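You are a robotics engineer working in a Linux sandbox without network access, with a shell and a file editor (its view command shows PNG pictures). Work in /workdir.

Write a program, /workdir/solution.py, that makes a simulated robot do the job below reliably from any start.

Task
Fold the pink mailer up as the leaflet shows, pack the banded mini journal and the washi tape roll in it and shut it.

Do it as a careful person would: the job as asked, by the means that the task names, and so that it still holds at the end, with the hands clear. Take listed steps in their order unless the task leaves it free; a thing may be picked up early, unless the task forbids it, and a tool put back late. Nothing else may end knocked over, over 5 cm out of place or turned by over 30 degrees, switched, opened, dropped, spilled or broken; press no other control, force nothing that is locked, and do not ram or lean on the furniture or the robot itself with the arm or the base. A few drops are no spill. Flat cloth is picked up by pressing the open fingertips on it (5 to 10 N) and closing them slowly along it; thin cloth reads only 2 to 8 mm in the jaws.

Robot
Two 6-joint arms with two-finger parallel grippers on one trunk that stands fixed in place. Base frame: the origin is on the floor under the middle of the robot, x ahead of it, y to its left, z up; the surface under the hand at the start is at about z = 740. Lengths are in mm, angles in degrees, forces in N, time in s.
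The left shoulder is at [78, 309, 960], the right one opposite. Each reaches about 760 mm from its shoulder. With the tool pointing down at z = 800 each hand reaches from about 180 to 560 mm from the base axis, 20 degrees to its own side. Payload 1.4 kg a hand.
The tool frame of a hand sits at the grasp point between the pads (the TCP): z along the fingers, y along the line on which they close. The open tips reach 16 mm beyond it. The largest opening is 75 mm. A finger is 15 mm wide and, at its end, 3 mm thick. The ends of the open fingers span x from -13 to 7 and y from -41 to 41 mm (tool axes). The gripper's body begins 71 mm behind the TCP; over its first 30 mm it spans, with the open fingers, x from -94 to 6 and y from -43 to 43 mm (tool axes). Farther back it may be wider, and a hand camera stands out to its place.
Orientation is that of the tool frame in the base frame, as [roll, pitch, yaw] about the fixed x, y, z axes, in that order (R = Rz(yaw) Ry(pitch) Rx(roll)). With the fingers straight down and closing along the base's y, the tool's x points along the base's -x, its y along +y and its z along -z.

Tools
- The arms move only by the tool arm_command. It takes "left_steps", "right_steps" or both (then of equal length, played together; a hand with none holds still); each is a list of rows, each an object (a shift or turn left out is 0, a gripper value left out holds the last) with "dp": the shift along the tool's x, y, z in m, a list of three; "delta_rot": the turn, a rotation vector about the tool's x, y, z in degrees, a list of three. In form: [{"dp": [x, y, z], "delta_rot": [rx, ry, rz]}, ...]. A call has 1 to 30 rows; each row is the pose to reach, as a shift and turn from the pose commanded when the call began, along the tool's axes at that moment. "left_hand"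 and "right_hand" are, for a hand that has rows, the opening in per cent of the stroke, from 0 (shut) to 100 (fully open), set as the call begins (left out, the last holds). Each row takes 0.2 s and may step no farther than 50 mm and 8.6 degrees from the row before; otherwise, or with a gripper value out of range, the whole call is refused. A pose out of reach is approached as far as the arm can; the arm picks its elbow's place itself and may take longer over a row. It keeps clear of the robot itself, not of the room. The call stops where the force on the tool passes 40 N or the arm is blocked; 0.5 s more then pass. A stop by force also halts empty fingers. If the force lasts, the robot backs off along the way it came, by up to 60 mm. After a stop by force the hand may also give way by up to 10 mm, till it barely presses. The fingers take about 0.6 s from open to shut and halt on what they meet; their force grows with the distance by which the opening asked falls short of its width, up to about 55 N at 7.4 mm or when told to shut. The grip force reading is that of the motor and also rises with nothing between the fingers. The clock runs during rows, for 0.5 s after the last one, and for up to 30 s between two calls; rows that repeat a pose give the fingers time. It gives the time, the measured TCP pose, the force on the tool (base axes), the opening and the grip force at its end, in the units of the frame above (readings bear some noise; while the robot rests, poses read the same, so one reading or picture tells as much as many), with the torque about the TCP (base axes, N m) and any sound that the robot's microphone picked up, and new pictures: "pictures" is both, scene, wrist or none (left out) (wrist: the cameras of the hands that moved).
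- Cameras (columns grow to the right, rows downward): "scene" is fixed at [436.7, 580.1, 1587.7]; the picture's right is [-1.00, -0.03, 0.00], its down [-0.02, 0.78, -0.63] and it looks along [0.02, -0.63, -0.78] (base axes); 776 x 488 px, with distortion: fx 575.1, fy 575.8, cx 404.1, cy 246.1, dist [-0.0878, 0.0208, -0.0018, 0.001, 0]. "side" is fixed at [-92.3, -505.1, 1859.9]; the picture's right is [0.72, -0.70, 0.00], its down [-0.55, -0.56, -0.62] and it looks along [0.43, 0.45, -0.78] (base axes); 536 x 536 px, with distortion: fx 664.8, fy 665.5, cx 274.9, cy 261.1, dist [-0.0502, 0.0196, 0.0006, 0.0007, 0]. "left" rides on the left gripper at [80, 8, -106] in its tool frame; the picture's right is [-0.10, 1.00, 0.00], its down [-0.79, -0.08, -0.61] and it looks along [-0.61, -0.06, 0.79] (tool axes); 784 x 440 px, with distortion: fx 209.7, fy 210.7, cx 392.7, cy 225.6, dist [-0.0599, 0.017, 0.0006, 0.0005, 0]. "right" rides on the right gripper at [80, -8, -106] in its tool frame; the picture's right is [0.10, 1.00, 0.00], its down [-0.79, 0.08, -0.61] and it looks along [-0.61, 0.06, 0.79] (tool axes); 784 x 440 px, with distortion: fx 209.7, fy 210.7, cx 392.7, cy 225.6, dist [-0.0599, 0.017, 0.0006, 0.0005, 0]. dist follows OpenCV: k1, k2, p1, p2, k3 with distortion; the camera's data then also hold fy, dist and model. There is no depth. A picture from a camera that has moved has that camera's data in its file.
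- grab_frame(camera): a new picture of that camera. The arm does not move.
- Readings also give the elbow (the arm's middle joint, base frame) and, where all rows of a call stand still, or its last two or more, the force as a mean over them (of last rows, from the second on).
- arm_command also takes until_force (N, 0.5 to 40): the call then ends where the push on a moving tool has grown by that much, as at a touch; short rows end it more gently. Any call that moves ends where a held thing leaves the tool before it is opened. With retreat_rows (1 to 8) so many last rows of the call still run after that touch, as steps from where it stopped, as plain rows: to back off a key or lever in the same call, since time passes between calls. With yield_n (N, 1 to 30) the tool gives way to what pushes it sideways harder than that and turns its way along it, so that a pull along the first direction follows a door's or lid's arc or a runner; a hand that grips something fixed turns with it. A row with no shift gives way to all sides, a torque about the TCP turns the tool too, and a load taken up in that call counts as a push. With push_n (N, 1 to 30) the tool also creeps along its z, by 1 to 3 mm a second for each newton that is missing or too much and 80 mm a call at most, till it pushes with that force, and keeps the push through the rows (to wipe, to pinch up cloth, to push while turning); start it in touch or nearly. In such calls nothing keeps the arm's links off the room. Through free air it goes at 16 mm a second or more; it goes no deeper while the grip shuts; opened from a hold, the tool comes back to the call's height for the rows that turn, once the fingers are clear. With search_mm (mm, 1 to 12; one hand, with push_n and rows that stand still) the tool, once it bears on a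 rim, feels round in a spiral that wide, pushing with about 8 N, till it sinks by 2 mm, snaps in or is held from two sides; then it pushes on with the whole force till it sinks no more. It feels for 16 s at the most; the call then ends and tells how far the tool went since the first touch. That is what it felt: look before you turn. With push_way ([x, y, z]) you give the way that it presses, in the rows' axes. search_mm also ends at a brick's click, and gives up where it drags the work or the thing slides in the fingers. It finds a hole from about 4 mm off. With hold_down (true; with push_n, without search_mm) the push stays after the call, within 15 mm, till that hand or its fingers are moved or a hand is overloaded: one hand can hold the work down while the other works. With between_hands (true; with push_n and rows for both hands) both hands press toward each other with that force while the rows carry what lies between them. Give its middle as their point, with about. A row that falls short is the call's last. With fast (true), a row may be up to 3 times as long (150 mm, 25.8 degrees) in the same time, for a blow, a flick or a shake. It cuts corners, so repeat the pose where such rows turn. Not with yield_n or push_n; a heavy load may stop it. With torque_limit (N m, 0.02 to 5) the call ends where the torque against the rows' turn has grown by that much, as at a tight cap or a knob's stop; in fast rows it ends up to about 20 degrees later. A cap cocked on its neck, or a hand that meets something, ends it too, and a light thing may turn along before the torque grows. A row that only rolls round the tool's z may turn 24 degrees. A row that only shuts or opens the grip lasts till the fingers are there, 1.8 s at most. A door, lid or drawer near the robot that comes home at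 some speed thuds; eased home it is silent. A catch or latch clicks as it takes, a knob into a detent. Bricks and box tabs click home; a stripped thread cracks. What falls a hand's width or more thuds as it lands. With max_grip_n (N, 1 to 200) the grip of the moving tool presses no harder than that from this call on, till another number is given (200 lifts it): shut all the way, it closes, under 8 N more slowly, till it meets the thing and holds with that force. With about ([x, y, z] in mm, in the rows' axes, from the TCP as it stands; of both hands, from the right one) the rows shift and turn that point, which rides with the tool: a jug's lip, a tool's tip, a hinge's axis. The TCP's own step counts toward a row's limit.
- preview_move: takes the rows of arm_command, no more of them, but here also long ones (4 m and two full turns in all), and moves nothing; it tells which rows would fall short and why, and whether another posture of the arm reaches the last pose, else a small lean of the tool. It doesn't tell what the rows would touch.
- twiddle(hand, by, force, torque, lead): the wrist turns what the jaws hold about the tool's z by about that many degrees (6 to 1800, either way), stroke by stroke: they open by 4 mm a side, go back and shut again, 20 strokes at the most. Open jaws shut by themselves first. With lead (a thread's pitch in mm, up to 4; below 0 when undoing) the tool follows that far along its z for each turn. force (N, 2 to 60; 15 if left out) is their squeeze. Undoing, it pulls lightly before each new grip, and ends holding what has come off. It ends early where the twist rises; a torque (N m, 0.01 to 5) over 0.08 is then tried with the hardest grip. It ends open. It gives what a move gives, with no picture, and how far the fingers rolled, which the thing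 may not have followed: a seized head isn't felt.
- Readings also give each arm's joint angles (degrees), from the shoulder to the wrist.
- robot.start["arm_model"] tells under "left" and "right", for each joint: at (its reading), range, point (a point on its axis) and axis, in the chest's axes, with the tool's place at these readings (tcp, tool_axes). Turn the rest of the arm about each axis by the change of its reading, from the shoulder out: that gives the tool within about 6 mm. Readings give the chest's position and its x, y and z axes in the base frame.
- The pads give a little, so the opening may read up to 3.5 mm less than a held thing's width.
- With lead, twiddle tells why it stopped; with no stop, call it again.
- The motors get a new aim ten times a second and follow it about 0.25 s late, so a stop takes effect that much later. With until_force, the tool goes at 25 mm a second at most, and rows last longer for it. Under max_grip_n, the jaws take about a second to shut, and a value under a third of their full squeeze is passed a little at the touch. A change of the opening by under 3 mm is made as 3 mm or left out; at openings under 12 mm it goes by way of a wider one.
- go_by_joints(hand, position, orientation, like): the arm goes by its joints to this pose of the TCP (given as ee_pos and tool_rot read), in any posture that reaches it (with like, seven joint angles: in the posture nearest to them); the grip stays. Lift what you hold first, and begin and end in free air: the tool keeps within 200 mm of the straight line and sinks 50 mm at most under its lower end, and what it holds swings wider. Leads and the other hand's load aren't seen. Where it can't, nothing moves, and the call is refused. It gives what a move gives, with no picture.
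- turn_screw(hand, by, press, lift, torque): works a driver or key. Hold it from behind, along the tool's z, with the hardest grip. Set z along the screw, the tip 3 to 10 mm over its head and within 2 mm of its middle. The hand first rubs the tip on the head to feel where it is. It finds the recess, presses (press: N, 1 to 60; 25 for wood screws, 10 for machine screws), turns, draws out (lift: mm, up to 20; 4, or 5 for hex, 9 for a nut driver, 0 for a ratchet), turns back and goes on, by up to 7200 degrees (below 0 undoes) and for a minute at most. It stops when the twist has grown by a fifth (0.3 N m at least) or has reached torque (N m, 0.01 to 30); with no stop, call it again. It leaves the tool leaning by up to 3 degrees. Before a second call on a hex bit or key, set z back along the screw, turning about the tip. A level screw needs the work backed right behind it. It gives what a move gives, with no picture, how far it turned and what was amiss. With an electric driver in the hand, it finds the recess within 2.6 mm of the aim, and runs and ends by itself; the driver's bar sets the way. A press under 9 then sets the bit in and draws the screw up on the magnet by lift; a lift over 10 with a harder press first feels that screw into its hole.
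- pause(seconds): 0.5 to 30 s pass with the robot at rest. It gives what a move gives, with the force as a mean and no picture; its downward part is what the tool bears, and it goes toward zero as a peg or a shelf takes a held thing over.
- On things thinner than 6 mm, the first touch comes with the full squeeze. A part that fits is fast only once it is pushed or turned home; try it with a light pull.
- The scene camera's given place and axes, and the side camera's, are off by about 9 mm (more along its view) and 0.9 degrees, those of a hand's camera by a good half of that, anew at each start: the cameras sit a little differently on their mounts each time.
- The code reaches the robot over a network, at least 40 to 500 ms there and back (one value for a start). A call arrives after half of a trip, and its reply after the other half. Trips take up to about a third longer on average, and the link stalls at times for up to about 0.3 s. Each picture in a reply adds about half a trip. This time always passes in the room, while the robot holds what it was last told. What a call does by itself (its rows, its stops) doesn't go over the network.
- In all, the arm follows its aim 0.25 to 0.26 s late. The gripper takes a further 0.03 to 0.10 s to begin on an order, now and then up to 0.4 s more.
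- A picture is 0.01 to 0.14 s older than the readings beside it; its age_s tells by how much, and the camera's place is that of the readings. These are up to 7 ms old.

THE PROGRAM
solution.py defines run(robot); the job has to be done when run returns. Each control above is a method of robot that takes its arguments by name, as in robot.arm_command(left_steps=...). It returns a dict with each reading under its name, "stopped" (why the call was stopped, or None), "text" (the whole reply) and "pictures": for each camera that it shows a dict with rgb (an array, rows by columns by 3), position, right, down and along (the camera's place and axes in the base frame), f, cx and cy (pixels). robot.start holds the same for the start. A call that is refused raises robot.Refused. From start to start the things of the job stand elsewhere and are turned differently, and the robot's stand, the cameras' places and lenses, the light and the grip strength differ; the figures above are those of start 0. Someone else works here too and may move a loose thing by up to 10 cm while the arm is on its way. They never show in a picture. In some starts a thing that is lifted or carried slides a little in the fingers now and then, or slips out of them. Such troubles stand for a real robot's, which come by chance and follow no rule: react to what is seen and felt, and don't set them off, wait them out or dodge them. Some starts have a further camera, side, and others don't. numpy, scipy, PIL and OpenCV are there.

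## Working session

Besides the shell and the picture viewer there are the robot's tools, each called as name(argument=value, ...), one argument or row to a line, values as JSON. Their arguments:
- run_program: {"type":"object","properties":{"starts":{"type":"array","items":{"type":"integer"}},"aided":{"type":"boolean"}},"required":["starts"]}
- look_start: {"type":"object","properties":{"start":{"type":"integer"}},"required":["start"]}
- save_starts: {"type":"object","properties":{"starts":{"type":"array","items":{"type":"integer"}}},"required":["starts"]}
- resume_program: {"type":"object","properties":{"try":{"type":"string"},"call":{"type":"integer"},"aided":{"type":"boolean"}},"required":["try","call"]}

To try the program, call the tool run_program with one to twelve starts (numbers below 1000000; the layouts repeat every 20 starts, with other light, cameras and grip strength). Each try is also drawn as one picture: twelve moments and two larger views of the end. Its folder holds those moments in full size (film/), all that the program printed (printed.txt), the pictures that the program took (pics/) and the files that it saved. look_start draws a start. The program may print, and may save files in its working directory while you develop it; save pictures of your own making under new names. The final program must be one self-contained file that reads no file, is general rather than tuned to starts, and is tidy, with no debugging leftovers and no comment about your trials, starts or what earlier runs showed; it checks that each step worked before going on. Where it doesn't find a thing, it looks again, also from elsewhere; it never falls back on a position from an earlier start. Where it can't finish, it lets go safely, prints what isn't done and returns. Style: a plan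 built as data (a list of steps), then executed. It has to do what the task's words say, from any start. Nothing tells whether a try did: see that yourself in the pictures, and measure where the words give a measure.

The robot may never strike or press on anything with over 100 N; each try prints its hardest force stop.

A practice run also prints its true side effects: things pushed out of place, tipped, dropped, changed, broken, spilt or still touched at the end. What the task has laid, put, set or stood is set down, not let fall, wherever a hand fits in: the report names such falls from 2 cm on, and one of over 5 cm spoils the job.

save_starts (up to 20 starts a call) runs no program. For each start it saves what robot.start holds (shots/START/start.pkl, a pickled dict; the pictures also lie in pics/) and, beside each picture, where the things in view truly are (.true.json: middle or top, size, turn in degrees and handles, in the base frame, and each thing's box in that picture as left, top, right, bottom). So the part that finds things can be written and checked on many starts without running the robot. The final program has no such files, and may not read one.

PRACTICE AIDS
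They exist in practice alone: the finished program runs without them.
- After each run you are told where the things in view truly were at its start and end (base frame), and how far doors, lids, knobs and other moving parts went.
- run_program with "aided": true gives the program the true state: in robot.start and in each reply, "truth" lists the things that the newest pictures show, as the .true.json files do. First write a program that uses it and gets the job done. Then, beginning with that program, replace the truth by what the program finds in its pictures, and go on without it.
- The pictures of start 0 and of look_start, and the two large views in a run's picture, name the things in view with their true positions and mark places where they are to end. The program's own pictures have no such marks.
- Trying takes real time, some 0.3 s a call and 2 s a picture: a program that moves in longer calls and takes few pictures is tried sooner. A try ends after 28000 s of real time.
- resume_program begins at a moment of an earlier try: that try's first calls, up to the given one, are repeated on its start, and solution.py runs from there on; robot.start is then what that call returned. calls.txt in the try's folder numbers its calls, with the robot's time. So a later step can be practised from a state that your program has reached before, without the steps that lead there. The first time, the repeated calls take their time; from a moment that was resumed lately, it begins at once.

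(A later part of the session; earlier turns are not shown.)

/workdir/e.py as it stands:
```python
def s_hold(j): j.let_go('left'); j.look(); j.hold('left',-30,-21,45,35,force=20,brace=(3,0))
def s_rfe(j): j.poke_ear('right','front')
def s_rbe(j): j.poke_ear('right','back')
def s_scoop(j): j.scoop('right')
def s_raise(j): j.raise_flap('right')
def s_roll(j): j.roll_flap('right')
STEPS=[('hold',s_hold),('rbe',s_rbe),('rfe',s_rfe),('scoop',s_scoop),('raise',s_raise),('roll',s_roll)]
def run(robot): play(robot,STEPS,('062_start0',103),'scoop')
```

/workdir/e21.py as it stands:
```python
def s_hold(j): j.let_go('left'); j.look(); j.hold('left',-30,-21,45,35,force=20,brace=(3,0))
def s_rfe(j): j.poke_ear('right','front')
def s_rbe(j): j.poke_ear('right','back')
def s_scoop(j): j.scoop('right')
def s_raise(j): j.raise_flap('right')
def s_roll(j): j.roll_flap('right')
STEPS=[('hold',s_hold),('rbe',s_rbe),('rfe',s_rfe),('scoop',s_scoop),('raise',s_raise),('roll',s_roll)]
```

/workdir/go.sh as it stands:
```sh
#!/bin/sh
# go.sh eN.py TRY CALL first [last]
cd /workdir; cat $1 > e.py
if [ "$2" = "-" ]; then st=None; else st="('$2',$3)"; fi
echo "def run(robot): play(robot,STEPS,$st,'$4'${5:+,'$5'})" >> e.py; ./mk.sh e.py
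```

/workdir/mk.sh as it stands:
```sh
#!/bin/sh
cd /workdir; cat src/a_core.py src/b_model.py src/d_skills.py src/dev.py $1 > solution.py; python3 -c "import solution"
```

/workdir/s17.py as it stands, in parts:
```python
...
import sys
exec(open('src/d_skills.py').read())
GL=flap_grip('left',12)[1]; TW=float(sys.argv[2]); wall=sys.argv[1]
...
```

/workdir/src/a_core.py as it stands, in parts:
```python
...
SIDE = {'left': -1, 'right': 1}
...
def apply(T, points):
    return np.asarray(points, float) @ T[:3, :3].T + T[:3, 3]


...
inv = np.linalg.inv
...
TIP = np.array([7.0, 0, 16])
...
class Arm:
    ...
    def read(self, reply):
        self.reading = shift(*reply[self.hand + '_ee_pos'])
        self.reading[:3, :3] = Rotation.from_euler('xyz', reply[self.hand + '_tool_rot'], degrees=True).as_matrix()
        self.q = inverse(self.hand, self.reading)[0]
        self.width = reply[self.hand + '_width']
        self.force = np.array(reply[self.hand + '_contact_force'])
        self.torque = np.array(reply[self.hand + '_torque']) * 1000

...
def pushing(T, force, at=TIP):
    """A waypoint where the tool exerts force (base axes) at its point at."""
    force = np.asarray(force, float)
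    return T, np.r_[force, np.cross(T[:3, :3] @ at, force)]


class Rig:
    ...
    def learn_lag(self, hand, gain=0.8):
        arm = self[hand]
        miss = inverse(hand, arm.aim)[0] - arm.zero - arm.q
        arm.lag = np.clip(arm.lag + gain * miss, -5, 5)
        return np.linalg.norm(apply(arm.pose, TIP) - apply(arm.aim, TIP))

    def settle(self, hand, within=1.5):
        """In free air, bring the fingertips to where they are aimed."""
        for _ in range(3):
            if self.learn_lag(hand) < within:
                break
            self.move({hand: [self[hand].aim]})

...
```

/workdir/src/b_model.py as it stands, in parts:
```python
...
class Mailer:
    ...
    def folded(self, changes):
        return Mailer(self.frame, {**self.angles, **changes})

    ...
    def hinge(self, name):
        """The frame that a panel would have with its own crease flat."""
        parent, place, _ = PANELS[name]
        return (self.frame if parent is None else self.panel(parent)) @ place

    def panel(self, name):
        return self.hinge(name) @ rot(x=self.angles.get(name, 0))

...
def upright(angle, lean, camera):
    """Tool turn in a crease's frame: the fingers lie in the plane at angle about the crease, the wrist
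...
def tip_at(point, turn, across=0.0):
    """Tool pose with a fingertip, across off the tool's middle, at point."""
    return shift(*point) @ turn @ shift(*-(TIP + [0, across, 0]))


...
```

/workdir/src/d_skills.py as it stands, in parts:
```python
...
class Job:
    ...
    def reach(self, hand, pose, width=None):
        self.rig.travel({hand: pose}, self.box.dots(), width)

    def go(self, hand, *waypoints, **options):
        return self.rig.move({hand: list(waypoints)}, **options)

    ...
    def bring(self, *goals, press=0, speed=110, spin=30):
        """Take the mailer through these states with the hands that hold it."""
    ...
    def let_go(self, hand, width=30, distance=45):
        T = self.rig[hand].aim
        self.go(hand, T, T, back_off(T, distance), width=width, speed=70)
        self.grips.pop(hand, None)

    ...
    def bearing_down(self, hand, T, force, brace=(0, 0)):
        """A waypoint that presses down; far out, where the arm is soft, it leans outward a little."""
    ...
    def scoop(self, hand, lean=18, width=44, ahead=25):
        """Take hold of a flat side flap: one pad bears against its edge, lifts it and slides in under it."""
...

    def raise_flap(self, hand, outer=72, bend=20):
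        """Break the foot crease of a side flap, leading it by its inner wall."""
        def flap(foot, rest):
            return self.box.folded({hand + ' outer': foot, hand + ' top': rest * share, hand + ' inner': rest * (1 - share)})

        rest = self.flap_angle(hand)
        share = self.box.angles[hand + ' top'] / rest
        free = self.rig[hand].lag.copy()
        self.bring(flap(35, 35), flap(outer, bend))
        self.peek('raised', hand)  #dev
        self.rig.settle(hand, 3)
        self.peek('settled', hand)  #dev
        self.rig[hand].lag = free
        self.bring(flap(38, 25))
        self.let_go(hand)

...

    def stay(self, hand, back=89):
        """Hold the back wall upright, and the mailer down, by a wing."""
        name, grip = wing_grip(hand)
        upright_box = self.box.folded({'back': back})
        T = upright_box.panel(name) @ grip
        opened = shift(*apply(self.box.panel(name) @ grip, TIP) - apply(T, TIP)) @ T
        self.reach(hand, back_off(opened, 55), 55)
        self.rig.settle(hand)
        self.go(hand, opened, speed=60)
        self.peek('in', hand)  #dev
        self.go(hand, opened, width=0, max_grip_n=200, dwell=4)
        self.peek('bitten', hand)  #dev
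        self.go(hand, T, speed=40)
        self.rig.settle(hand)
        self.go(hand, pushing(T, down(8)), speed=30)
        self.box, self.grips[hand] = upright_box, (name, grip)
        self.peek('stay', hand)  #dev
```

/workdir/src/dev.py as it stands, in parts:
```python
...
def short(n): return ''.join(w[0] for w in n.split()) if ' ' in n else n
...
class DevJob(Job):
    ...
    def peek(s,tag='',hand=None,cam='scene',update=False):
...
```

resume_program(
  try="062_start0",
  call=103,
  aided=true,
)

```text
start 0: the program ran to its end; ended at 347 s after 44 calls; force stops 1, the hardest at 40 N; side effects: mailer is still touched; mailer right inner is still touched; picture: runs/063_start0/film.png
truly, at the start (base frame, mm): pink mailer middle [390.0, 70.0, 741.0], turned -108.0 degrees; banded mini journal middle [508.0, -229.0, 752.0], turned -5.0 degrees; pink mailer inside top [394.0, 69.0, 743.0], turned -108.0 degrees; washi tape roll middle [495.0, -323.0, 752.0], turned 171.0 degrees; order board middle [503.0, -269.0, 742.0], turned -9.0 degrees; pink mailer right inner wall middle [333.0, -102.0, 741.0], turned to -0.0 degrees (shut 90.0, open 0.0); pink mailer right wall top middle [343.0, -72.0, 741.0], turned to -0.0 degrees (shut 90.0, open 0.0); pink mailer right back ear middle [431.0, -57.0, 741.0], turned to 0.0 degrees (shut 90.0, open 0.0); pink mailer right outer wall middle [353.0, -42.0, 741.0], turned to -0.0 degrees (shut 90.0, open 0.0); pink mailer right lid wing middle [511.0, -73.0, 741.0], turned to 0.0 degrees (shut 90.0, open 0.0); pink mailer right front ear middle [281.0, -7.0, 741.0], turned to -0.0 degrees (shut 90.0, open 0.0); pink mailer left front ear middle [349.0, 197.0, 741.0], turned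 to -0.0 degrees (shut 90.0, open 0.0); pink mailer back wall middle [467.0, 45.0, 741.0], turned to -0.0 degrees (shut 90.0, open 0.0); pink mailer left inner wall middle [447.0, 242.0, 741.0], turned to -0.0 degrees (shut 90.0, open 0.0); pink mailer lid middle [542.0, 20.0, 741.0], turned to -0.0 degrees (shut 90.0, open 0.0); pink mailer left wall top middle [437.0, 212.0, 741.0], turned to -0.0 degrees (shut 90.0, open 0.0)
truly, at the end (base frame, mm): pink mailer middle [365.0, 207.0, 741.0], turned -92.0 degrees; banded mini journal middle [508.0, -229.0, 752.0], turned -5.0 degrees; pink mailer inside top [369.0, 206.0, 743.0], turned -92.0 degrees; washi tape roll middle [495.0, -323.0, 752.0], turned 171.0 degrees; pink mailer right inner wall middle [362.0, 106.0, 834.0], turned to 2.8 degrees (shut 90.0, open 0.0); pink mailer right wall top middle [362.0, 109.0, 802.0], turned to 0.1 degrees (shut 90.0, open 0.0); pink mailer front wall middle [303.0, 209.0, 768.0], turned to 68.0 degrees (shut 90.0, open 0.0); pink mailer right front ear middle [322.0, 125.0, 775.0], turned to 95.3 degrees (shut 90.0, open 0.0); pink mailer right outer wall middle [363.0, 114.0, 770.0], turned to 81.6 degrees (shut 90.0, open 0.0); pink mailer right back ear middle [406.0, 125.0, 776.0], turned to 102.7 degrees (shut 90.0, open 0.0); pink mailer back wall middle [429.0, 205.0, 768.0], turned to 64.7 degrees (shut 90.0, open 0.0); pink mailer left front ear middle [305.0, 316.0, 766.0], turned to -4.5 degrees (shut 90.0, open 0.0); pink mailer left outer wall middle [369.0, 324.0, 742.0], turned to 0.5 degrees (shut 90.0, open 0.0); pink mailer right lid wing middle [461.0, 105.0, 839.0], turned to 0.1 degrees (shut 90.0, open 0.0); pink mailer left back ear middle [436.0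, 311.0, 765.0], turned to -9.6 degrees (shut 90.0, open 0.0); pink mailer left wall top middle [370.0, 356.0, 742.0], turned to 0.5 degrees (shut 90.0, open 0.0)
truly, parts that move: pink mailer right inner wall turns from 90 (shut) to 0 (open) degrees: -0 at the start, -11.5 to 29.7 on the way, 2.8 at the end; pink mailer right wall top turns from 90 (shut) to 0 (open) degrees: -0 at the start, -16.5 to 20.5 on the way, 0.1 at the end; pink mailer right back ear turns from 90 (shut) to 0 (open) degrees: 0 at the start, -6.3 to 170.7 on the way, 102.7 at the end; pink mailer right outer wall turns from 90 (shut) to 0 (open) degrees: -0 at the start, -0 to 109.7 on the way, 81.6 at the end; pink mailer right lid wing turns from 90 (shut) to 0 (open) degrees: 0 at the start, 0 to 0.1 on the way, 0.1 at the end; pink mailer right front ear turns from 90 (shut) to 0 (open) degrees: -0 at the start, -0.5 to 159 on the way, 95.3 at the end; pink mailer left front ear turns from 90 (shut) to 0 (open) degrees: -0 at the start, -4.5 to -0 on the way, -4.5 at the end; pink mailer back wall turns from 90 (shut) to 0 (open) degrees: -0 at the start, -0 to 75 on the way, 64.7 at the end
109 scoop ro=3 rt=6 ri=6 | err [-2.9  1.6 -6.4] F [ 6.1 -1.5 -1.4] w 44.9
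111 scoop ro=9 rt=12 ri=12 | err [-11.5  -0.8   4.6] F [0.7 1.6 0.3] w 44.4
113 scoop ro=10 rt=12 ri=11 | err [-3.9 -1.7  5.1] F [2.1 0.4 0.8] w 44.4
115 scoop ro=8 rt=10 ri=10 | err [ 8.3 -1.7 -2.9] F [ 5.5 -2.2  1. ] w 44.4
117 scooped ro=8 rt=10 ri=9 | err [13.4 -1.9 -8.6] F [ 4.8 -0.4 -1.4] w 44.4
119 STOP stopped in row 2 (left hand): the force on the tool passed its limit a
120 bitten rt=20 ri=30 moved [-2  2  0  0  0  0] | err [0. 0. 0.] F [1.1 0.5 2.4] w 2.0
121 look rt=20 ri=30 moved [-2  2  0  0  0  0]
MARK 121 scoop
    [364 204 -92   0   0  -1] front=75 back=68 lfe=-4 lbe=-10 li=44 rfe=95 rbe=101 ro=2 rt=20 ri=30
123 raised ro=56 rt=17 ri=23 | err [13.6 -2.3 -5.4] F [ 9.  -4.1  0.5] w 2.0
127 settled ro=65 rt=13 ri=16 | err [ 4.1 -1.5  0.1] F [1.7 0.9 3.2] w 2.0
130 look ro=30 rt=8
MARK 130 raise
    [364 205 -92   0   0  -1] front=75 back=68 lfe=-4 lbe=-10 li=44 rfe=95 rbe=101 ro=30 rt=8 ri=13
  route room 3 wanted 2
136 roll ro=88 ri=10 | err [-17.6   0.4  18.6] F [ 1.6 -0.3  3.6] w 48.1
138 roll front=69 rfe=149 rbe=144 ro=105 ri=-2 | err [-21.4  -0.6  30.7] F [ 4.5 -1.6 11.5] w 48.1
140 roll front=64 back=64 rfe=149 rbe=149 ro=108 ri=-11 | err [-23.4   2.6  30.2] F [ 5.5 -4.2 10.9] w 34.2
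142 roll front=62 back=61 rfe=149 rbe=149 ro=110 rt=2 ri=-10 moved [-2  1  0  0  0  0] | err [-24.1   3.3  29.5] F [ 4.1 -3.3  9.7] w 22.3
144 roll front=62 back=61 rfe=124 rbe=123 ro=102 rt=-16 ri=3 moved [-2  1  0  0  0  0] | err [-11.9   2.9  20.8] F [-4.  -1.   9.2] w 2.9
147 look front=68 back=65 rfe=95 rbe=103 ro=82 rt=0 ri=3 moved [-2  1  0  0  0  1]
MARK 147 roll
    [365 207 -92   0   0  -1] front=68 back=65 lfe=-4 lbe=-10 li=44 rfe=95 rbe=103 ro=82 ri=3
```

```bash
cd /workdir
python3 - <<'E'
s=open('src/d_skills.py').read()
a=s.index('    def raise_flap'); b=s.index('    def stay')
s=s[:a]+'''    def raise_flap(self, hand):
        """Break the three creases of a side flap, leading it by its inner wall."""
        def flap(foot, bend):
            return self.box.folded({hand + ' outer': foot, hand + ' top': bend / 2, hand + ' inner': bend / 2})

        free = self.rig[hand].lag.copy()
        for foot, bend in ((2, 88), (62, 30)):
            self.bring(flap(foot, bend))
            self.rig.settle(hand, 3)
            self.peek('raised', hand)  #dev
        self.rig[hand].lag = free
        self.bring(flap(30, 38))
        self.let_go(hand)

    def roll_flap(self, hand, lean=30, ahead=12):
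        """Push a raised side flap over the ears with one finger while the other backs it, then squeeze its tab home."""
        s, C, arm = SIDE[hand], self.box.hinge(hand + ' outer'), self.rig[hand]

        def jaws(out, up, slope, width, force=(0, 0)):
            pad = TIP + [0, s * width / 2, 0]
            T = C @ tip_at((s * ahead, out, up), upright(slope, lean, s), pad[1])
            return pushing(T, C[:3, :3] @ (0, *force), pad)

        self.reach(hand, jaws(105, 55, 65, 48)[0], 48)
        self.rig.settle(hand, 2)
        free = arm.lag.copy()
        for points, width in (([(72, 48, 65, 48), (50, 65, 65, 48, (-1, 1)), (20, 78, 65, 48, (-2, 0))], 48),
                              ([(-8, 80, 65, 48, (-2, 0)), (-28, 75, 68, 48, (-2, -1))], 48),
                              ([(-38, 67, 70, 48, (-1, -3))], 48), ([(-43, 55, 72, 48, (0, -3))], 48), ([(-44, 42, 75, 48, (0, -3))], 48),
                              ([(-33, 30, 80, 36, (0, -3))], 36), ([(-21, 25, 86, 24, (0, -2))], 24), ([(-8, 25, 90, 9, (0, -2))] * 4, 0)):
            self.go(hand, *[jaws(*p) for p in points], speed=50, width=width, max_grip_n=25)
            self.peek('roll', hand)  #dev
            self.rig.learn_lag(hand, 0.5)
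        self.box = self.box.folded({hand + part: 90 for part in (' outer', ' top', ' inner', ' front ear', ' back ear')})

'''+s[b:]
open('src/d_skills.py','w').write(s)
s=open('e21.py').read()
s=s.replace("def s_scoop(j): j.scoop('right')","def s_scoop(j): j.go('left',j.bearing_down('left',j.rig['left'].aim,17,(3,0))); j.scoop('right')")
open('e21.py','w').write(s)
E
./go.sh e21.py 062_start0 103 scoop
```

```text
(no output)
```

resume_program(
  try="062_start0",
  call=103,
  aided=true,
)

```text
start 0: the program ran to its end; ended at 358 s after 55 calls; force stops 0; side effects: mailer is still touched; mailer right side is still touched; mailer right inner is still touched; picture: runs/064_start0/film.png
truly, at the start (base frame, mm): pink mailer middle [390.0, 70.0, 741.0], turned -108.0 degrees; banded mini journal middle [508.0, -229.0, 752.0], turned -5.0 degrees; pink mailer inside top [394.0, 69.0, 743.0], turned -108.0 degrees; washi tape roll middle [495.0, -323.0, 752.0], turned 171.0 degrees; order board middle [503.0, -269.0, 742.0], turned -9.0 degrees; pink mailer right inner wall middle [333.0, -102.0, 741.0], turned to -0.0 degrees (shut 90.0, open 0.0); pink mailer right wall top middle [343.0, -72.0, 741.0], turned to -0.0 degrees (shut 90.0, open 0.0); pink mailer right back ear middle [431.0, -57.0, 741.0], turned to 0.0 degrees (shut 90.0, open 0.0); pink mailer right outer wall middle [353.0, -42.0, 741.0], turned to -0.0 degrees (shut 90.0, open 0.0); pink mailer right lid wing middle [511.0, -73.0, 741.0], turned to 0.0 degrees (shut 90.0, open 0.0); pink mailer right front ear middle [281.0, -7.0, 741.0], turned to -0.0 degrees (shut 90.0, open 0.0); pink mailer left front ear middle [349.0, 197.0, 741.0], turned to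 -0.0 degrees (shut 90.0, open 0.0); pink mailer back wall middle [467.0, 45.0, 741.0], turned to -0.0 degrees (shut 90.0, open 0.0); pink mailer left inner wall middle [447.0, 242.0, 741.0], turned to -0.0 degrees (shut 90.0, open 0.0); pink mailer lid middle [542.0, 20.0, 741.0], turned to -0.0 degrees (shut 90.0, open 0.0); pink mailer left wall top middle [437.0, 212.0, 741.0], turned to -0.0 degrees (shut 90.0, open 0.0)
truly, at the end (base frame, mm): pink mailer middle [362.0, 202.0, 741.0], turned -92.0 degrees; banded mini journal middle [508.0, -229.0, 752.0], turned -5.0 degrees; pink mailer inside top [366.0, 202.0, 743.0], turned -92.0 degrees; washi tape roll middle [495.0, -323.0, 752.0], turned 171.0 degrees; pink mailer right inner wall middle [359.0, 127.0, 778.0], turned to 122.9 degrees (shut 90.0, open 0.0); pink mailer right outer wall middle [359.0, 114.0, 771.0], turned to 90.3 degrees (shut 90.0, open 0.0); pink mailer right front ear middle [322.0, 118.0, 774.0], turned to 89.8 degrees (shut 90.0, open 0.0); pink mailer right wall top middle [359.0, 116.0, 802.0], turned to 37.7 degrees (shut 90.0, open 0.0); pink mailer front wall middle [303.0, 204.0, 769.0], turned to 75.6 degrees (shut 90.0, open 0.0); pink mailer right back ear middle [400.0, 116.0, 776.0], turned to 89.8 degrees (shut 90.0, open 0.0); pink mailer left front ear middle [306.0, 311.0, 768.0], turned to -4.4 degrees (shut 90.0, open 0.0); pink mailer back wall middle [424.0, 200.0, 769.0], turned to 67.9 degrees (shut 90.0, open 0.0); pink mailer left outer wall middle [366.0, 319.0, 742.0], turned to 0.6 degrees (shut 90.0, open 0.0); pink mailer left back ear middle [431.0, 307.0, 766.0], turned to -9.6 degrees (shut 90.0, open 0.0); pink mailer right lid wing middle [451.0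, 101.0, 842.0], turned to 0.1 degrees (shut 90.0, open 0.0); pink mailer left wall top middle [367.0, 352.0, 742.0], turned to 0.5 degrees (shut 90.0, open 0.0)
truly, parts that move: pink mailer right inner wall turns from 90 (shut) to 0 (open) degrees: -0 at the start, -0 to 125 on the way, 122.9 at the end; pink mailer right wall top turns from 90 (shut) to 0 (open) degrees: -0 at the start, -0 to 37.7 on the way, 37.7 at the end; pink mailer right back ear turns from 90 (shut) to 0 (open) degrees: 0 at the start, 0 to 100.6 on the way, 89.8 at the end; pink mailer right outer wall turns from 90 (shut) to 0 (open) degrees: -0 at the start, -0 to 91.6 on the way, 90.3 at the end; pink mailer right lid wing turns from 90 (shut) to 0 (open) degrees: 0 at the start, 0 to 0.1 on the way, 0.1 at the end; pink mailer right front ear turns from 90 (shut) to 0 (open) degrees: -0 at the start, -0 to 95.3 on the way, 89.8 at the end; pink mailer left front ear turns from 90 (shut) to 0 (open) degrees: -0 at the start, -4.5 to -0 on the way, -4.4 at the end; pink mailer back wall turns from 90 (shut) to 0 (open) degrees: -0 at the start, -0 to 68.1 on the way, 67.9 at the end
112 scoop rt=9 ri=9 | err [-4.1  2.2 -3.5] F [ 6.5  1.5 -1.5] w 44.9
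114 scoop ro=8 rt=12 ri=12 | err [-10.5  -0.6   3.4] F [1.  0.9 1.1] w 44.4
116 scoop ro=9 rt=12 ri=11 | err [-3.  -1.3  4.7] F [2.5 0.6 3.5] w 44.4
118 scoop ro=6 rt=11 ri=11 | err [ 8.8 -1.5 -4.4] F [ 6.3 -2.3  2.6] w 44.4
120 scooped ro=6 rt=11 ri=10 | err [ 14.2  -1.3 -10.2] F [ 5.9 -0.8 -1.3] w 44.4
123 bitten | err [-2.1 -0.8  1.6] F [ 0.5 -1.4  2.1] w 2.0
124 look 
MARK 124 scoop
    [362 203 -92   0   0  -1] front=75 back=68 lfe=-4 lbe=-10 li=44 rfe=95 rbe=101 rt=25 ri=27
129 raised rt=27 ri=63 | err [-0.4 -1.4 -2.4] F [-3.8  3.1  1.1] w 2.0
134 raised ro=55 rt=12 ri=26 | err [ 3.3 -1.3 -1.2] F [-3.4  2.5 -0.6] w 2.0
137 look ro=24 rt=13 ri=33
MARK 137 raise
    [362 202 -92   0   0  -1] front=75 back=68 lfe=-4 lbe=-10 li=44 rfe=95 rbe=101 ro=24 rt=13 ri=33
143 roll ro=61 rt=17 ri=42 | err [-7.9  2.   9.9] F [ 2.2 -0.5  0.5] w 48.1
145 roll ro=90 rt=19 ri=46 | err [-6.1  1.7  5.9] F [ 3.5 -1.3  0.3] w 48.1
147 roll ro=88 rt=26 ri=63 | err [1.7 0.6 0.7] F [ 3.1 -1.9  2.8] w 48.1
149 roll ro=92 rt=29 ri=90 | err [ 6.6  0.3 -4.6] F [ 0.5 -0.6  2.1] w 48.1
151 roll rbe=98 ro=91 rt=27 ri=106 | err [ 5.7 -0.4 -3.7] F [-2.   0.9  0.8] w 48.1
153 roll rfe=89 rbe=89 ro=90 rt=25 ri=120 | err [ 0.1 -0.2 -2.3] F [-1.   0.5  2.2] w 35.7
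155 roll rfe=90 rbe=90 ro=90 rt=29 ri=124 | err [-5.3 -1.8 -0.1] F [ 4.9 -1.6  0.7] w 24.9
157 roll rfe=90 rbe=90 ro=90 rt=36 ri=124 | err [-8.2 -1.  -0.4] F [-5.1  1.4  0.5] w 20.9
158 look rt=37 ri=123
MARK 158 roll
    [362 202 -92   0   0  -1] front=76 back=68 lfe=-4 lbe=-10 li=44 rfe=90 rbe=90 ro=90 rt=37 ri=123
```

```bash
cd /workdir
cat > e22.py <<'E'
def ang(j,tag):
    j.peek(tag,'right',cam='scene'); a=j.seen.angles; print('      ',' '.join('%s=%.1f'%(short(n),a[n]) for n in ('front','back','right outer','right top','right inner')))
def s_sq(j):
    h='right'; s=1; C=j.box.hinge('right outer'); lean=30
    def jaws(out, up, slope, width, force=(0, 0),ahead=12):
        pad = TIP + [0, s * width / 2, 0]
        T = C @ tip_at((s * ahead, out, up), upright(slope, lean, s), pad[1])
        return pushing(T, C[:3, :3] @ (0, *force), pad)
    j.go(h,jaws(-12,25,90,12,(0,-2)),width=0,max_grip_n=200,dwell=5); ang(j,'55N')
    j.go(h,jaws(-10,25,90,10,(0,-10)),dwell=3); ang(j,'down')
    for sl in (78,102,78,90):
        j.go(h,jaws(-8,25,sl,8,(0,-10)),dwell=2); ang(j,'slope %d'%sl)
    j.go(h,jaws(-8,25,90,8,(0,0)),width=20,dwell=3); ang(j,'open 20')
    j.go(h,jaws(-8,25,90,8,(0,0)),width=0,dwell=5); ang(j,'again')
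STEPS=[('sq',s_sq)]
E
./go.sh e22.py 064_start0 158 sq
```

```text
(no output)
```

resume_program(
  try="064_start0",
  call=158,
  aided=true,
)

```text
start 0: the program ran to its end; ended at 378 s after 17 calls; force stops 0; side effects: mailer is still touched; mailer right side is still touched; mailer right inner is still touched; mailer front is still touched; picture: runs/065_start0/film.png
truly, at the start (base frame, mm): pink mailer middle [390.0, 70.0, 741.0], turned -108.0 degrees; banded mini journal middle [508.0, -229.0, 752.0], turned -5.0 degrees; pink mailer inside top [394.0, 69.0, 743.0], turned -108.0 degrees; washi tape roll middle [495.0, -323.0, 752.0], turned 171.0 degrees; order board middle [503.0, -269.0, 742.0], turned -9.0 degrees; pink mailer right inner wall middle [333.0, -102.0, 741.0], turned to -0.0 degrees (shut 90.0, open 0.0); pink mailer right wall top middle [343.0, -72.0, 741.0], turned to -0.0 degrees (shut 90.0, open 0.0); pink mailer right back ear middle [431.0, -57.0, 741.0], turned to 0.0 degrees (shut 90.0, open 0.0); pink mailer right outer wall middle [353.0, -42.0, 741.0], turned to -0.0 degrees (shut 90.0, open 0.0); pink mailer right lid wing middle [511.0, -73.0, 741.0], turned to 0.0 degrees (shut 90.0, open 0.0); pink mailer right front ear middle [281.0, -7.0, 741.0], turned to -0.0 degrees (shut 90.0, open 0.0); pink mailer left front ear middle [349.0, 197.0, 741.0], turned to -0.0 degrees (shut 90.0, open 0.0); pink mailer back wall middle [467.0, 45.0, 741.0], turned to -0.0 degrees (shut 90.0, open 0.0); pink mailer left inner wall middle [447.0, 242.0, 741.0], turned to -0.0 degrees (shut 90.0, open 0.0); pink mailer lid middle [542.0, 20.0, 741.0], turned to -0.0 degrees (shut 90.0, open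 0.0); pink mailer left wall top middle [437.0, 212.0, 741.0], turned to -0.0 degrees (shut 90.0, open 0.0)
truly, at the end (base frame, mm): pink mailer middle [361.0, 199.0, 741.0], turned -91.0 degrees; banded mini journal middle [508.0, -229.0, 752.0], turned -5.0 degrees; pink mailer inside top [365.0, 199.0, 743.0], turned -91.0 degrees; washi tape roll middle [495.0, -323.0, 752.0], turned 171.0 degrees; pink mailer right outer wall middle [359.0, 111.0, 771.0], turned to 90.4 degrees (shut 90.0, open 0.0); pink mailer right inner wall middle [359.0, 117.0, 775.0], turned to 123.7 degrees (shut 90.0, open 0.0); pink mailer right front ear middle [324.0, 115.0, 773.0], turned to 89.8 degrees (shut 90.0, open 0.0); pink mailer right wall top middle [359.0, 115.0, 801.0], turned to 55.6 degrees (shut 90.0, open 0.0); pink mailer front wall middle [304.0, 201.0, 770.0], turned to 78.2 degrees (shut 90.0, open 0.0); pink mailer right back ear middle [402.0, 114.0, 776.0], turned to 89.9 degrees (shut 90.0, open 0.0); pink mailer left front ear middle [304.0, 308.0, 768.0], turned to -4.4 degrees (shut 90.0, open 0.0); pink mailer back wall middle [424.0, 198.0, 768.0], turned to 65.7 degrees (shut 90.0, open 0.0); pink mailer left outer wall middle [363.0, 317.0, 742.0], turned to 1.0 degrees (shut 90.0, open 0.0); pink mailer left back ear middle [429.0, 305.0, 765.0], turned to -9.6 degrees (shut 90.0, open 0.0); pink mailer left wall top middle [364.0, 349.0, 743.0], turned to 0.5 degrees (shut 90.0, open 0.0); pink mailer right lid wing middle [455.0, 99.0, 840.0], turned to 0.1 degrees (shut 90.0, open 0.0)
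truly, parts that move: pink mailer right inner wall turns from 90 (shut) to 0 (open) degrees: -0 at the start, -0 to 125 on the way, 123.7 at the end; pink mailer right wall top turns from 90 (shut) to 0 (open) degrees: -0 at the start, -0 to 56 on the way, 55.6 at the end; pink mailer right back ear turns from 90 (shut) to 0 (open) degrees: 0 at the start, 0 to 100.6 on the way, 89.9 at the end; pink mailer right outer wall turns from 90 (shut) to 0 (open) degrees: -0 at the start, -0 to 91.6 on the way, 90.4 at the end; pink mailer right lid wing turns from 90 (shut) to 0 (open) degrees: 0 at the start, 0 to 0.1 on the way, 0.1 at the end; pink mailer right front ear turns from 90 (shut) to 0 (open) degrees: -0 at the start, -0 to 95.3 on the way, 89.8 at the end; pink mailer left front ear turns from 90 (shut) to 0 (open) degrees: -0 at the start, -4.5 to -0 on the way, -4.4 at the end; pink mailer back wall turns from 90 (shut) to 0 (open) degrees: -0 at the start, -0 to 68.1 on the way, 65.7 at the end
160 55N rt=50 | err [-0.7 -0.6 -1.3] F [ 0.8 -0.6  0.5] w 11.3
       front=76.0 back=67.7 ro=90.5 rt=50.5 ri=124.0
162 down rt=55 | err [ 0.9 -2.6 -3.7] F [-0.7  0.6  6.4] w 8.1
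       front=76.5 back=67.4 ro=90.5 rt=54.8 ri=124.2
164 slope 78 rt=50 moved [2 0 1 0 0 0] | err [-0.2 -1.7 -3. ] F [-7.5  1.7  7.5] w 12.8
       front=77.0 back=67.0 ro=90.3 rt=50.5 ri=122.2
165 !! right hand out of reach, approached as far as the arm can: row 5 (row 5: the arm would meet the other arm; short by 6.0 mm and 2.0 degrees)
166 slope 102 rt=56 moved [ 2  0  1  0 -1  1] | err [0. 0. 0.] F [15.3 -6.2  8.3] w 11.3
       front=77.5 back=66.7 ro=90.5 rt=55.9 ri=123.4
167 !! right hand out of reach, approached as far as the arm can: row 4 (row 4: the arm would meet the robot's body; short by 19.0 mm and 2.0 degrees)
168 slope 78 rt=54 moved [2 0 1 0 0 1] | err [0. 0. 0.] F [-7.7  2.  14.7] w 9.9
       front=77.8 back=66.4 ro=90.4 rt=54.2 ri=123.0
169 !! right hand out of reach, approached as far as the arm can: row 1 (row 1: the arm would meet the robot's body; short by 21.0 mm and 5.0 degrees)
170 slope 90 rt=54 moved [2 0 1 0 0 1] | err [0. 0. 0.] F [-6.5  2.3 13.8] w 9.9
       front=77.9 back=66.2 ro=90.4 rt=54.4 ri=123.0
172 open 20 rt=44 ri=120 moved [ 2 -1  0  0  0  1] | err [ -1.7  -3.1 -11. ] F [-1.9  0.3  9.6] w 20.9
       front=77.9 back=66.0 ro=90.0 rt=43.6 ri=119.9
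174 again front=78 rt=56 moved [ 2 -1  0  0  0  1] | err [  4.5  -3.3 -13.7] F [-3.3  1.6  9.3] w 8.1
       front=78.1 back=65.8 ro=90.4 rt=55.5 ri=123.8
175 look front=78 rt=56 moved [ 2 -1  0  0  0  1]
MARK 175 sq
    [361 200 -91   0   0  -1] front=78 back=66 lfe=-4 lbe=-10 li=44 rfe=90 rbe=90 ro=90 rt=56 ri=124
```

```bash
cd /workdir; cat > e22.py <<'E'
def ang(j,tag):
    j.peek(tag,'right',cam='scene'); a=j.seen.angles; print('      ',' '.join('%s=%.1f'%(short(n),a[n]) for n in ('front','back','right outer','right top','right inner')))
def s_top(j):
    h='right'; name,grip=j.grips[h]; arm=j.rig[h]; free=arm.lag.copy()
    def pose(foot,top,inner,T):
        M=j.box.folded({h+' outer':foot,h+' top':top,h+' inner':inner}); P=M.panel(name)@grip
        return pushing(P,-T*M.panel(h+' outer')[:3,1],apply(inv(P),M.panel(name)[:3,3]))
    j.go(h,pose(4,26,26,0)); j.rig.settle(h,2); j.peek('settled',h)
    for row in ((4,28,26,12),(4,48,22,12),(4,68,20,11),(4,82,10,10)):
        j.go(h,pose(*row),speed=60); ang(j,str(row))
    j.go(h,pose(4,45,10,0)); arm.lag=free
    j.box=j.box.folded({h+' outer':4,h+' top':45,h+' inner':10})
STEPS=[('top',s_top)]
E
./go.sh e22.py 064_start0 124 top
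```

```text
(no output)
```

resume_program(
  try="064_start0",
  call=124,
  aided=true,
)

```text
start 0: the program ran to its end; ended at 333 s after 14 calls; force stops 0; side effects: mailer is still touched; mailer right inner is still touched; picture: runs/066_start0/film.png
truly, at the start (base frame, mm): pink mailer middle [390.0, 70.0, 741.0], turned -108.0 degrees; banded mini journal middle [508.0, -229.0, 752.0], turned -5.0 degrees; pink mailer inside top [394.0, 69.0, 743.0], turned -108.0 degrees; washi tape roll middle [495.0, -323.0, 752.0], turned 171.0 degrees; order board middle [503.0, -269.0, 742.0], turned -9.0 degrees; pink mailer right inner wall middle [333.0, -102.0, 741.0], turned to -0.0 degrees (shut 90.0, open 0.0); pink mailer right wall top middle [343.0, -72.0, 741.0], turned to -0.0 degrees (shut 90.0, open 0.0); pink mailer right back ear middle [431.0, -57.0, 741.0], turned to 0.0 degrees (shut 90.0, open 0.0); pink mailer right outer wall middle [353.0, -42.0, 741.0], turned to -0.0 degrees (shut 90.0, open 0.0); pink mailer right lid wing middle [511.0, -73.0, 741.0], turned to 0.0 degrees (shut 90.0, open 0.0); pink mailer right front ear middle [281.0, -7.0, 741.0], turned to -0.0 degrees (shut 90.0, open 0.0); pink mailer left front ear middle [349.0, 197.0, 741.0], turned to -0.0 degrees (shut 90.0, open 0.0); pink mailer back wall middle [467.0, 45.0, 741.0], turned to -0.0 degrees (shut 90.0, open 0.0); pink mailer left inner wall middle [447.0, 242.0, 741.0], turned to -0.0 degrees (shut 90.0, open 0.0); pink mailer lid middle [542.0, 20.0, 741.0], turned to -0.0 degrees (shut 90.0, open 0.0); pink mailer left wall top middle [437.0, 212.0, 741.0], turned to -0.0 degrees (shut 90.0, open 0.0)
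truly, at the end (base frame, mm): pink mailer middle [362.0, 204.0, 741.0], turned -92.0 degrees; banded mini journal middle [508.0, -229.0, 752.0], turned -5.0 degrees; pink mailer inside top [366.0, 204.0, 743.0], turned -92.0 degrees; washi tape roll middle [495.0, -323.0, 752.0], turned 171.0 degrees; pink mailer right inner wall middle [357.0, 38.0, 772.0], turned to 17.0 degrees (shut 90.0, open 0.0); pink mailer front wall middle [303.0, 206.0, 769.0], turned to 75.4 degrees (shut 90.0, open 0.0); pink mailer right wall top middle [357.0, 55.0, 745.0], turned to 40.9 degrees (shut 90.0, open 0.0); pink mailer right outer wall middle [358.0, 86.0, 742.0], turned to 1.4 degrees (shut 90.0, open 0.0); pink mailer left front ear middle [305.0, 313.0, 768.0], turned to -4.5 degrees (shut 90.0, open 0.0); pink mailer back wall middle [425.0, 202.0, 769.0], turned to 68.1 degrees (shut 90.0, open 0.0); pink mailer left outer wall middle [366.0, 321.0, 742.0], turned to 0.6 degrees (shut 90.0, open 0.0); pink mailer right front ear middle [323.0, 122.0, 774.0], turned to 95.2 degrees (shut 90.0, open 0.0); pink mailer left back ear middle [431.0, 309.0, 766.0], turned to -9.6 degrees (shut 90.0, open 0.0); pink mailer right back ear middle [401.0, 122.0, 775.0], turned to 100.6 degrees (shut 90.0, open 0.0); pink mailer left wall top middle [367.0, 354.0, 742.0], turned to 0.5 degrees (shut 90.0, open 0.0); pink mailer lid middle [454.0, 201.0, 841.0], turned to -0.7 degrees (shut 90.0, open 0.0)
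truly, parts that move: pink mailer right inner wall turns from 90 (shut) to 0 (open) degrees: -0 at the start, -0 to 29.1 on the way, 17 at the end; pink mailer right wall top turns from 90 (shut) to 0 (open) degrees: -0 at the start, -0 to 67.4 on the way, 40.9 at the end; pink mailer right back ear turns from 90 (shut) to 0 (open) degrees: 0 at the start, 0 to 100.6 on the way, 100.6 at the end; pink mailer right outer wall turns from 90 (shut) to 0 (open) degrees: -0 at the start, -0 to 12.9 on the way, 1.4 at the end; pink mailer right lid wing turns from 90 (shut) to 0 (open) degrees: 0 at the start, 0 to 0.1 on the way, 0.1 at the end; pink mailer right front ear turns from 90 (shut) to 0 (open) degrees: -0 at the start, -0 to 95.3 on the way, 95.2 at the end; pink mailer left front ear turns from 90 (shut) to 0 (open) degrees: -0 at the start, -4.5 to -0 on the way, -4.5 at the end; pink mailer back wall turns from 90 (shut) to 0 (open) degrees: -0 at the start, -0 to 68.1 on the way, 68.1 at the end
128 settled ro=4 | err [-1.5 -0.3  0.5] F [-0.1 -0.  -1. ] w 2.0
130 (4, 28, 26, 12) ro=8 ri=24 | err [-7.6 -0.2  8.1] F [12.4  1.7 -2.5] w 2.3
       front=75.4 back=68.1 ro=8.5 rt=25.2 ri=23.6
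132 (4, 48, 22, 12) ro=13 rt=37 ri=23 | err [-8.9 -0.3 11.4] F [15.3 -4.6  2.9] w 2.3
       front=75.4 back=68.1 ro=12.9 rt=37.0 ri=23.1
134 (4, 68, 20, 11) ro=11 rt=62 ri=18 | err [-9.3 -1.7  8.9] F [17.4 -1.9  2. ] w 2.3
       front=75.4 back=68.1 ro=11.1 rt=62.1 ri=18.4
136 (4, 82, 10, 10) ro=11 rt=67 ri=18 | err [-7.9 -1.7  8.1] F [13.1 -2.1  1. ] w 2.3
       front=75.4 back=68.1 ro=10.7 rt=67.4 ri=17.7
138 look ro=1 rt=41 ri=17
MARK 138 top
    [362 204 -92   0   0  -1] front=75 back=68 lfe=-4 lbe=-10 li=44 rfe=95 rbe=101 rt=41 ri=17
```

```bash
cd /workdir
cat > e22.py <<'E'
def ang(j,tag):
    j.peek(tag,'right',cam='scene'); a=j.seen.angles; print('      ',' '.join('%s=%.1f'%(short(n),a[n]) for n in ('front','back','right outer','right top','right inner')))
def s_raise(j):
    h='right'; free=j.rig[h].lag.copy()
    j.bring(j.box.folded({h+' outer':60,h+' top':28,h+' inner':4})); j.rig.settle(h,3); ang(j,'raised')
    j.rig[h].lag=free; j.bring(j.box.folded({h+' outer':28,h+' top':32,h+' inner':6})); j.let_go(h)
def s_roll(j): j.roll_flap('right'); ang(j,'end')
def s_sq(j):
    h='right'; s=1; C=j.box.hinge('right outer'); lean=30
    def jaws(out, up, slope, width, force=(0, 0),ahead=12):
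        pad = TIP + [0, s * width / 2, 0]
        T = C @ tip_at((s * ahead, out, up), upright(slope, lean, s), pad[1])
        return pushing(T, C[:3, :3] @ (0, *force), pad)
    j.go(h,jaws(-8,25,90,9,(0,-2)),width=0,max_grip_n=200,dwell=5); ang(j,'55N')
STEPS=[('raise',s_raise),('roll',s_roll),('sq',s_sq)]
E
./go.sh e22.py 066_start0 138 raise
```

```text
(no output)
```

resume_program(
  try="066_start0",
  call=138,
  aided=true,
)

```text
start 0: the program ran to its end; ended at 370 s after 33 calls; force stops 0; side effects: mailer right roll is still touched; mailer right inner is still touched; picture: runs/067_start0/film.png
truly, at the start (base frame, mm): pink mailer middle [390.0, 70.0, 741.0], turned -108.0 degrees; banded mini journal middle [508.0, -229.0, 752.0], turned -5.0 degrees; pink mailer inside top [394.0, 69.0, 743.0], turned -108.0 degrees; washi tape roll middle [495.0, -323.0, 752.0], turned 171.0 degrees; order board middle [503.0, -269.0, 742.0], turned -9.0 degrees; pink mailer right inner wall middle [333.0, -102.0, 741.0], turned to -0.0 degrees (shut 90.0, open 0.0); pink mailer right wall top middle [343.0, -72.0, 741.0], turned to -0.0 degrees (shut 90.0, open 0.0); pink mailer right back ear middle [431.0, -57.0, 741.0], turned to 0.0 degrees (shut 90.0, open 0.0); pink mailer right outer wall middle [353.0, -42.0, 741.0], turned to -0.0 degrees (shut 90.0, open 0.0); pink mailer right lid wing middle [511.0, -73.0, 741.0], turned to 0.0 degrees (shut 90.0, open 0.0); pink mailer right front ear middle [281.0, -7.0, 741.0], turned to -0.0 degrees (shut 90.0, open 0.0); pink mailer left front ear middle [349.0, 197.0, 741.0], turned to -0.0 degrees (shut 90.0, open 0.0); pink mailer back wall middle [467.0, 45.0, 741.0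], turned to -0.0 degrees (shut 90.0, open 0.0); pink mailer left inner wall middle [447.0, 242.0, 741.0], turned to -0.0 degrees (shut 90.0, open 0.0); pink mailer lid middle [542.0, 20.0, 741.0], turned to -0.0 degrees (shut 90.0, open 0.0); pink mailer left wall top middle [437.0, 212.0, 741.0], turned to -0.0 degrees (shut 90.0, open 0.0)
truly, at the end (base frame, mm): pink mailer middle [368.0, 210.0, 741.0], turned -91.0 degrees; banded mini journal middle [508.0, -229.0, 752.0], turned -5.0 degrees; pink mailer inside top [372.0, 210.0, 743.0], turned -91.0 degrees; washi tape roll middle [495.0, -323.0, 752.0], turned 171.0 degrees; pink mailer right wall top middle [367.0, 154.0, 793.0], turned to 45.6 degrees (shut 90.0, open 0.0); pink mailer right inner wall middle [368.0, 186.0, 794.0], turned to 13.7 degrees (shut 90.0, open 0.0); pink mailer right outer wall middle [367.0, 136.0, 767.0], turned to 119.8 degrees (shut 90.0, open 0.0); pink mailer front wall middle [296.0, 211.0, 761.0], turned to 43.2 degrees (shut 90.0, open 0.0); pink mailer right back ear middle [430.0, 143.0, 770.0], turned to 145.0 degrees (shut 90.0, open 0.0); pink mailer right front ear middle [304.0, 144.0, 770.0], turned to 144.5 degrees (shut 90.0, open 0.0); pink mailer back wall middle [441.0, 209.0, 761.0], turned to 42.6 degrees (shut 90.0, open 0.0); pink mailer left outer wall middle [370.0, 328.0, 742.0], turned to 0.6 degrees (shut 90.0, open 0.0); pink mailer left front ear middle [297.0, 318.0, 759.0], turned to -4.4 degrees (shut 90.0, open 0.0); pink mailer left back ear middle [443.0, 316.0, 759.0], turned to -5.0 degrees (shut 90.0, open 0.0); pink mailer right lid wing middle [498.0, 110.0, 814.0], turned to 0.1 degrees (shut 90.0, open 0.0); pink mailer left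 wall top middle [370.0, 360.0, 742.0], turned to 0.5 degrees (shut 90.0, open 0.0)
truly, parts that move: pink mailer right inner wall turns from 90 (shut) to 0 (open) degrees: -0 at the start, -0 to 29.1 on the way, 13.7 at the end; pink mailer right wall top turns from 90 (shut) to 0 (open) degrees: -0 at the start, -0 to 67.4 on the way, 45.6 at the end; pink mailer right back ear turns from 90 (shut) to 0 (open) degrees: 0 at the start, 0 to 157.8 on the way, 145 at the end; pink mailer right outer wall turns from 90 (shut) to 0 (open) degrees: -0 at the start, -0 to 122 on the way, 119.8 at the end; pink mailer right lid wing turns from 90 (shut) to 0 (open) degrees: 0 at the start, 0 to 0.1 on the way, 0.1 at the end; pink mailer right front ear turns from 90 (shut) to 0 (open) degrees: -0 at the start, -0 to 157.6 on the way, 144.5 at the end; pink mailer left front ear turns from 90 (shut) to 0 (open) degrees: -0 at the start, -4.5 to -0 on the way, -4.4 at the end; pink mailer back wall turns from 90 (shut) to 0 (open) degrees: -0 at the start, -0 to 68.1 on the way, 42.6 at the end
143 raised ro=56 ri=9 | err [ 1.8 -1.8 -2.3] F [-0.1  1.5 -2.6] w 2.0
       front=75.4 back=68.1 ro=56.3 rt=27.0 ri=9.1
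146 look ro=25 ri=11
MARK 146 raise
    [362 204 -92   0   0  -1] front=75 back=68 lfe=-4 lbe=-10 li=44 rfe=95 rbe=101 ro=25 rt=31 ri=11
152 roll ro=54 rt=48 ri=17 | err [-8.2  5.2 12.9] F [ 5.  -3.   0.7] w 47.8
154 roll ro=77 rt=58 ri=20 | err [-4.2  3.7  6.5] F [ 3.6 -1.   0.6] w 48.1
156 roll ro=76 rt=67 ri=23 | err [3.8 2.3 5.4] F [ 6.2 -2.   6.5] w 48.1
158 roll ro=84 rt=61 ri=22 | err [ 1.   2.7 16.4] F [ 4.7 -2.7 11.7] w 48.1
160 roll front=72 rfe=146 rbe=131 ro=102 rt=47 ri=18 | err [-14.4   4.   27. ] F [ 4.5 -4.4 13.5] w 47.8
162 roll front=65 back=64 rfe=150 rbe=148 ro=107 rt=48 ri=17 | err [-19.8   3.8  30.7] F [ 0.6 -3.3 16.9] w 36.0
164 roll front=60 back=59 rfe=153 rbe=152 ro=111 rt=51 ri=18 | err [-22.9   4.1  28.9] F [ 2.7 -6.1 18.3] w 23.5
166 roll front=47 back=47 lbe=-6 rfe=158 rbe=158 ro=121 rt=54 ri=15 | err [-27.9  19.2  22.1] F [-0.6 -1.2 15.3] w 4.9
167 end front=46 back=46 lbe=-6 rfe=158 rbe=158 ro=122 rt=53 ri=15 | err [-27.9  19.2  22.1] F [-0.6 -1.2 15.3] w 4.9
       front=45.8 back=45.7 ro=121.5 rt=53.1 ri=14.8
168 look front=45 back=45 lbe=-6 rfe=157 rbe=158 ro=122 rt=52 ri=15
MARK 168 roll
    [362 203 -92   0   0  -2] front=45 back=45 lfe=-4 lbe=-6 li=44 rfe=157 rbe=158 ro=122 rt=52 ri=15
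169 STOP stopped in row 1 (right hand): the held thing left the tool; the comma
170 55N rfe=144 rbe=145 rt=46 moved [-7  5  0  0  0  1] | err [0. 0. 0.] F [ 0.2 -0.8  1.7] w 0.0
       front=43.2 back=42.6 ro=119.9 rt=45.6 ri=13.7
171 look rfe=144 rbe=145 rt=46 moved [-7  5  0  0  0  1]
MARK 171 sq
    [368 210 -91   0   0  -2] front=43 back=43 lfe=-4 lbe=-5 li=44 rfe=144 rbe=145 ro=120 rt=46 ri=14
```

```bash
cd /workdir; python3 - <<'E'
s=open('src/d_skills.py').read()
a=s.index("        self.reach(hand, jaws(105, 55, 65, 48)"); b=s.index("                              ([(-33, 30, 80, 36")
s=s[:a]+'''        self.reach(hand, jaws(105, 60, 55, 48)[0], 48)
        self.rig.settle(hand, 2)
        free = arm.lag.copy()
        for points, width in (([(72, 55, 55, 48), (50, 66, 52, 48, (-1, 0)), (20, 74, 48, 48, (-2, 0))], 48),
                              ([(-8, 76, 45, 48, (-2, 0)), (-29, 70, 45, 48, (-2, -1))], 48),
                              ([(-39, 61, 60, 48, (-1, -3))], 48), ([(-43, 51, 70, 48, (0, -3))], 48), ([(-44, 41, 75, 48, (0, -3))], 48),
'''+s[b:]
open('src/d_skills.py','w').write(s)
E
./go.sh e22.py 067_start0 146 roll
```

```text
(no output)
```

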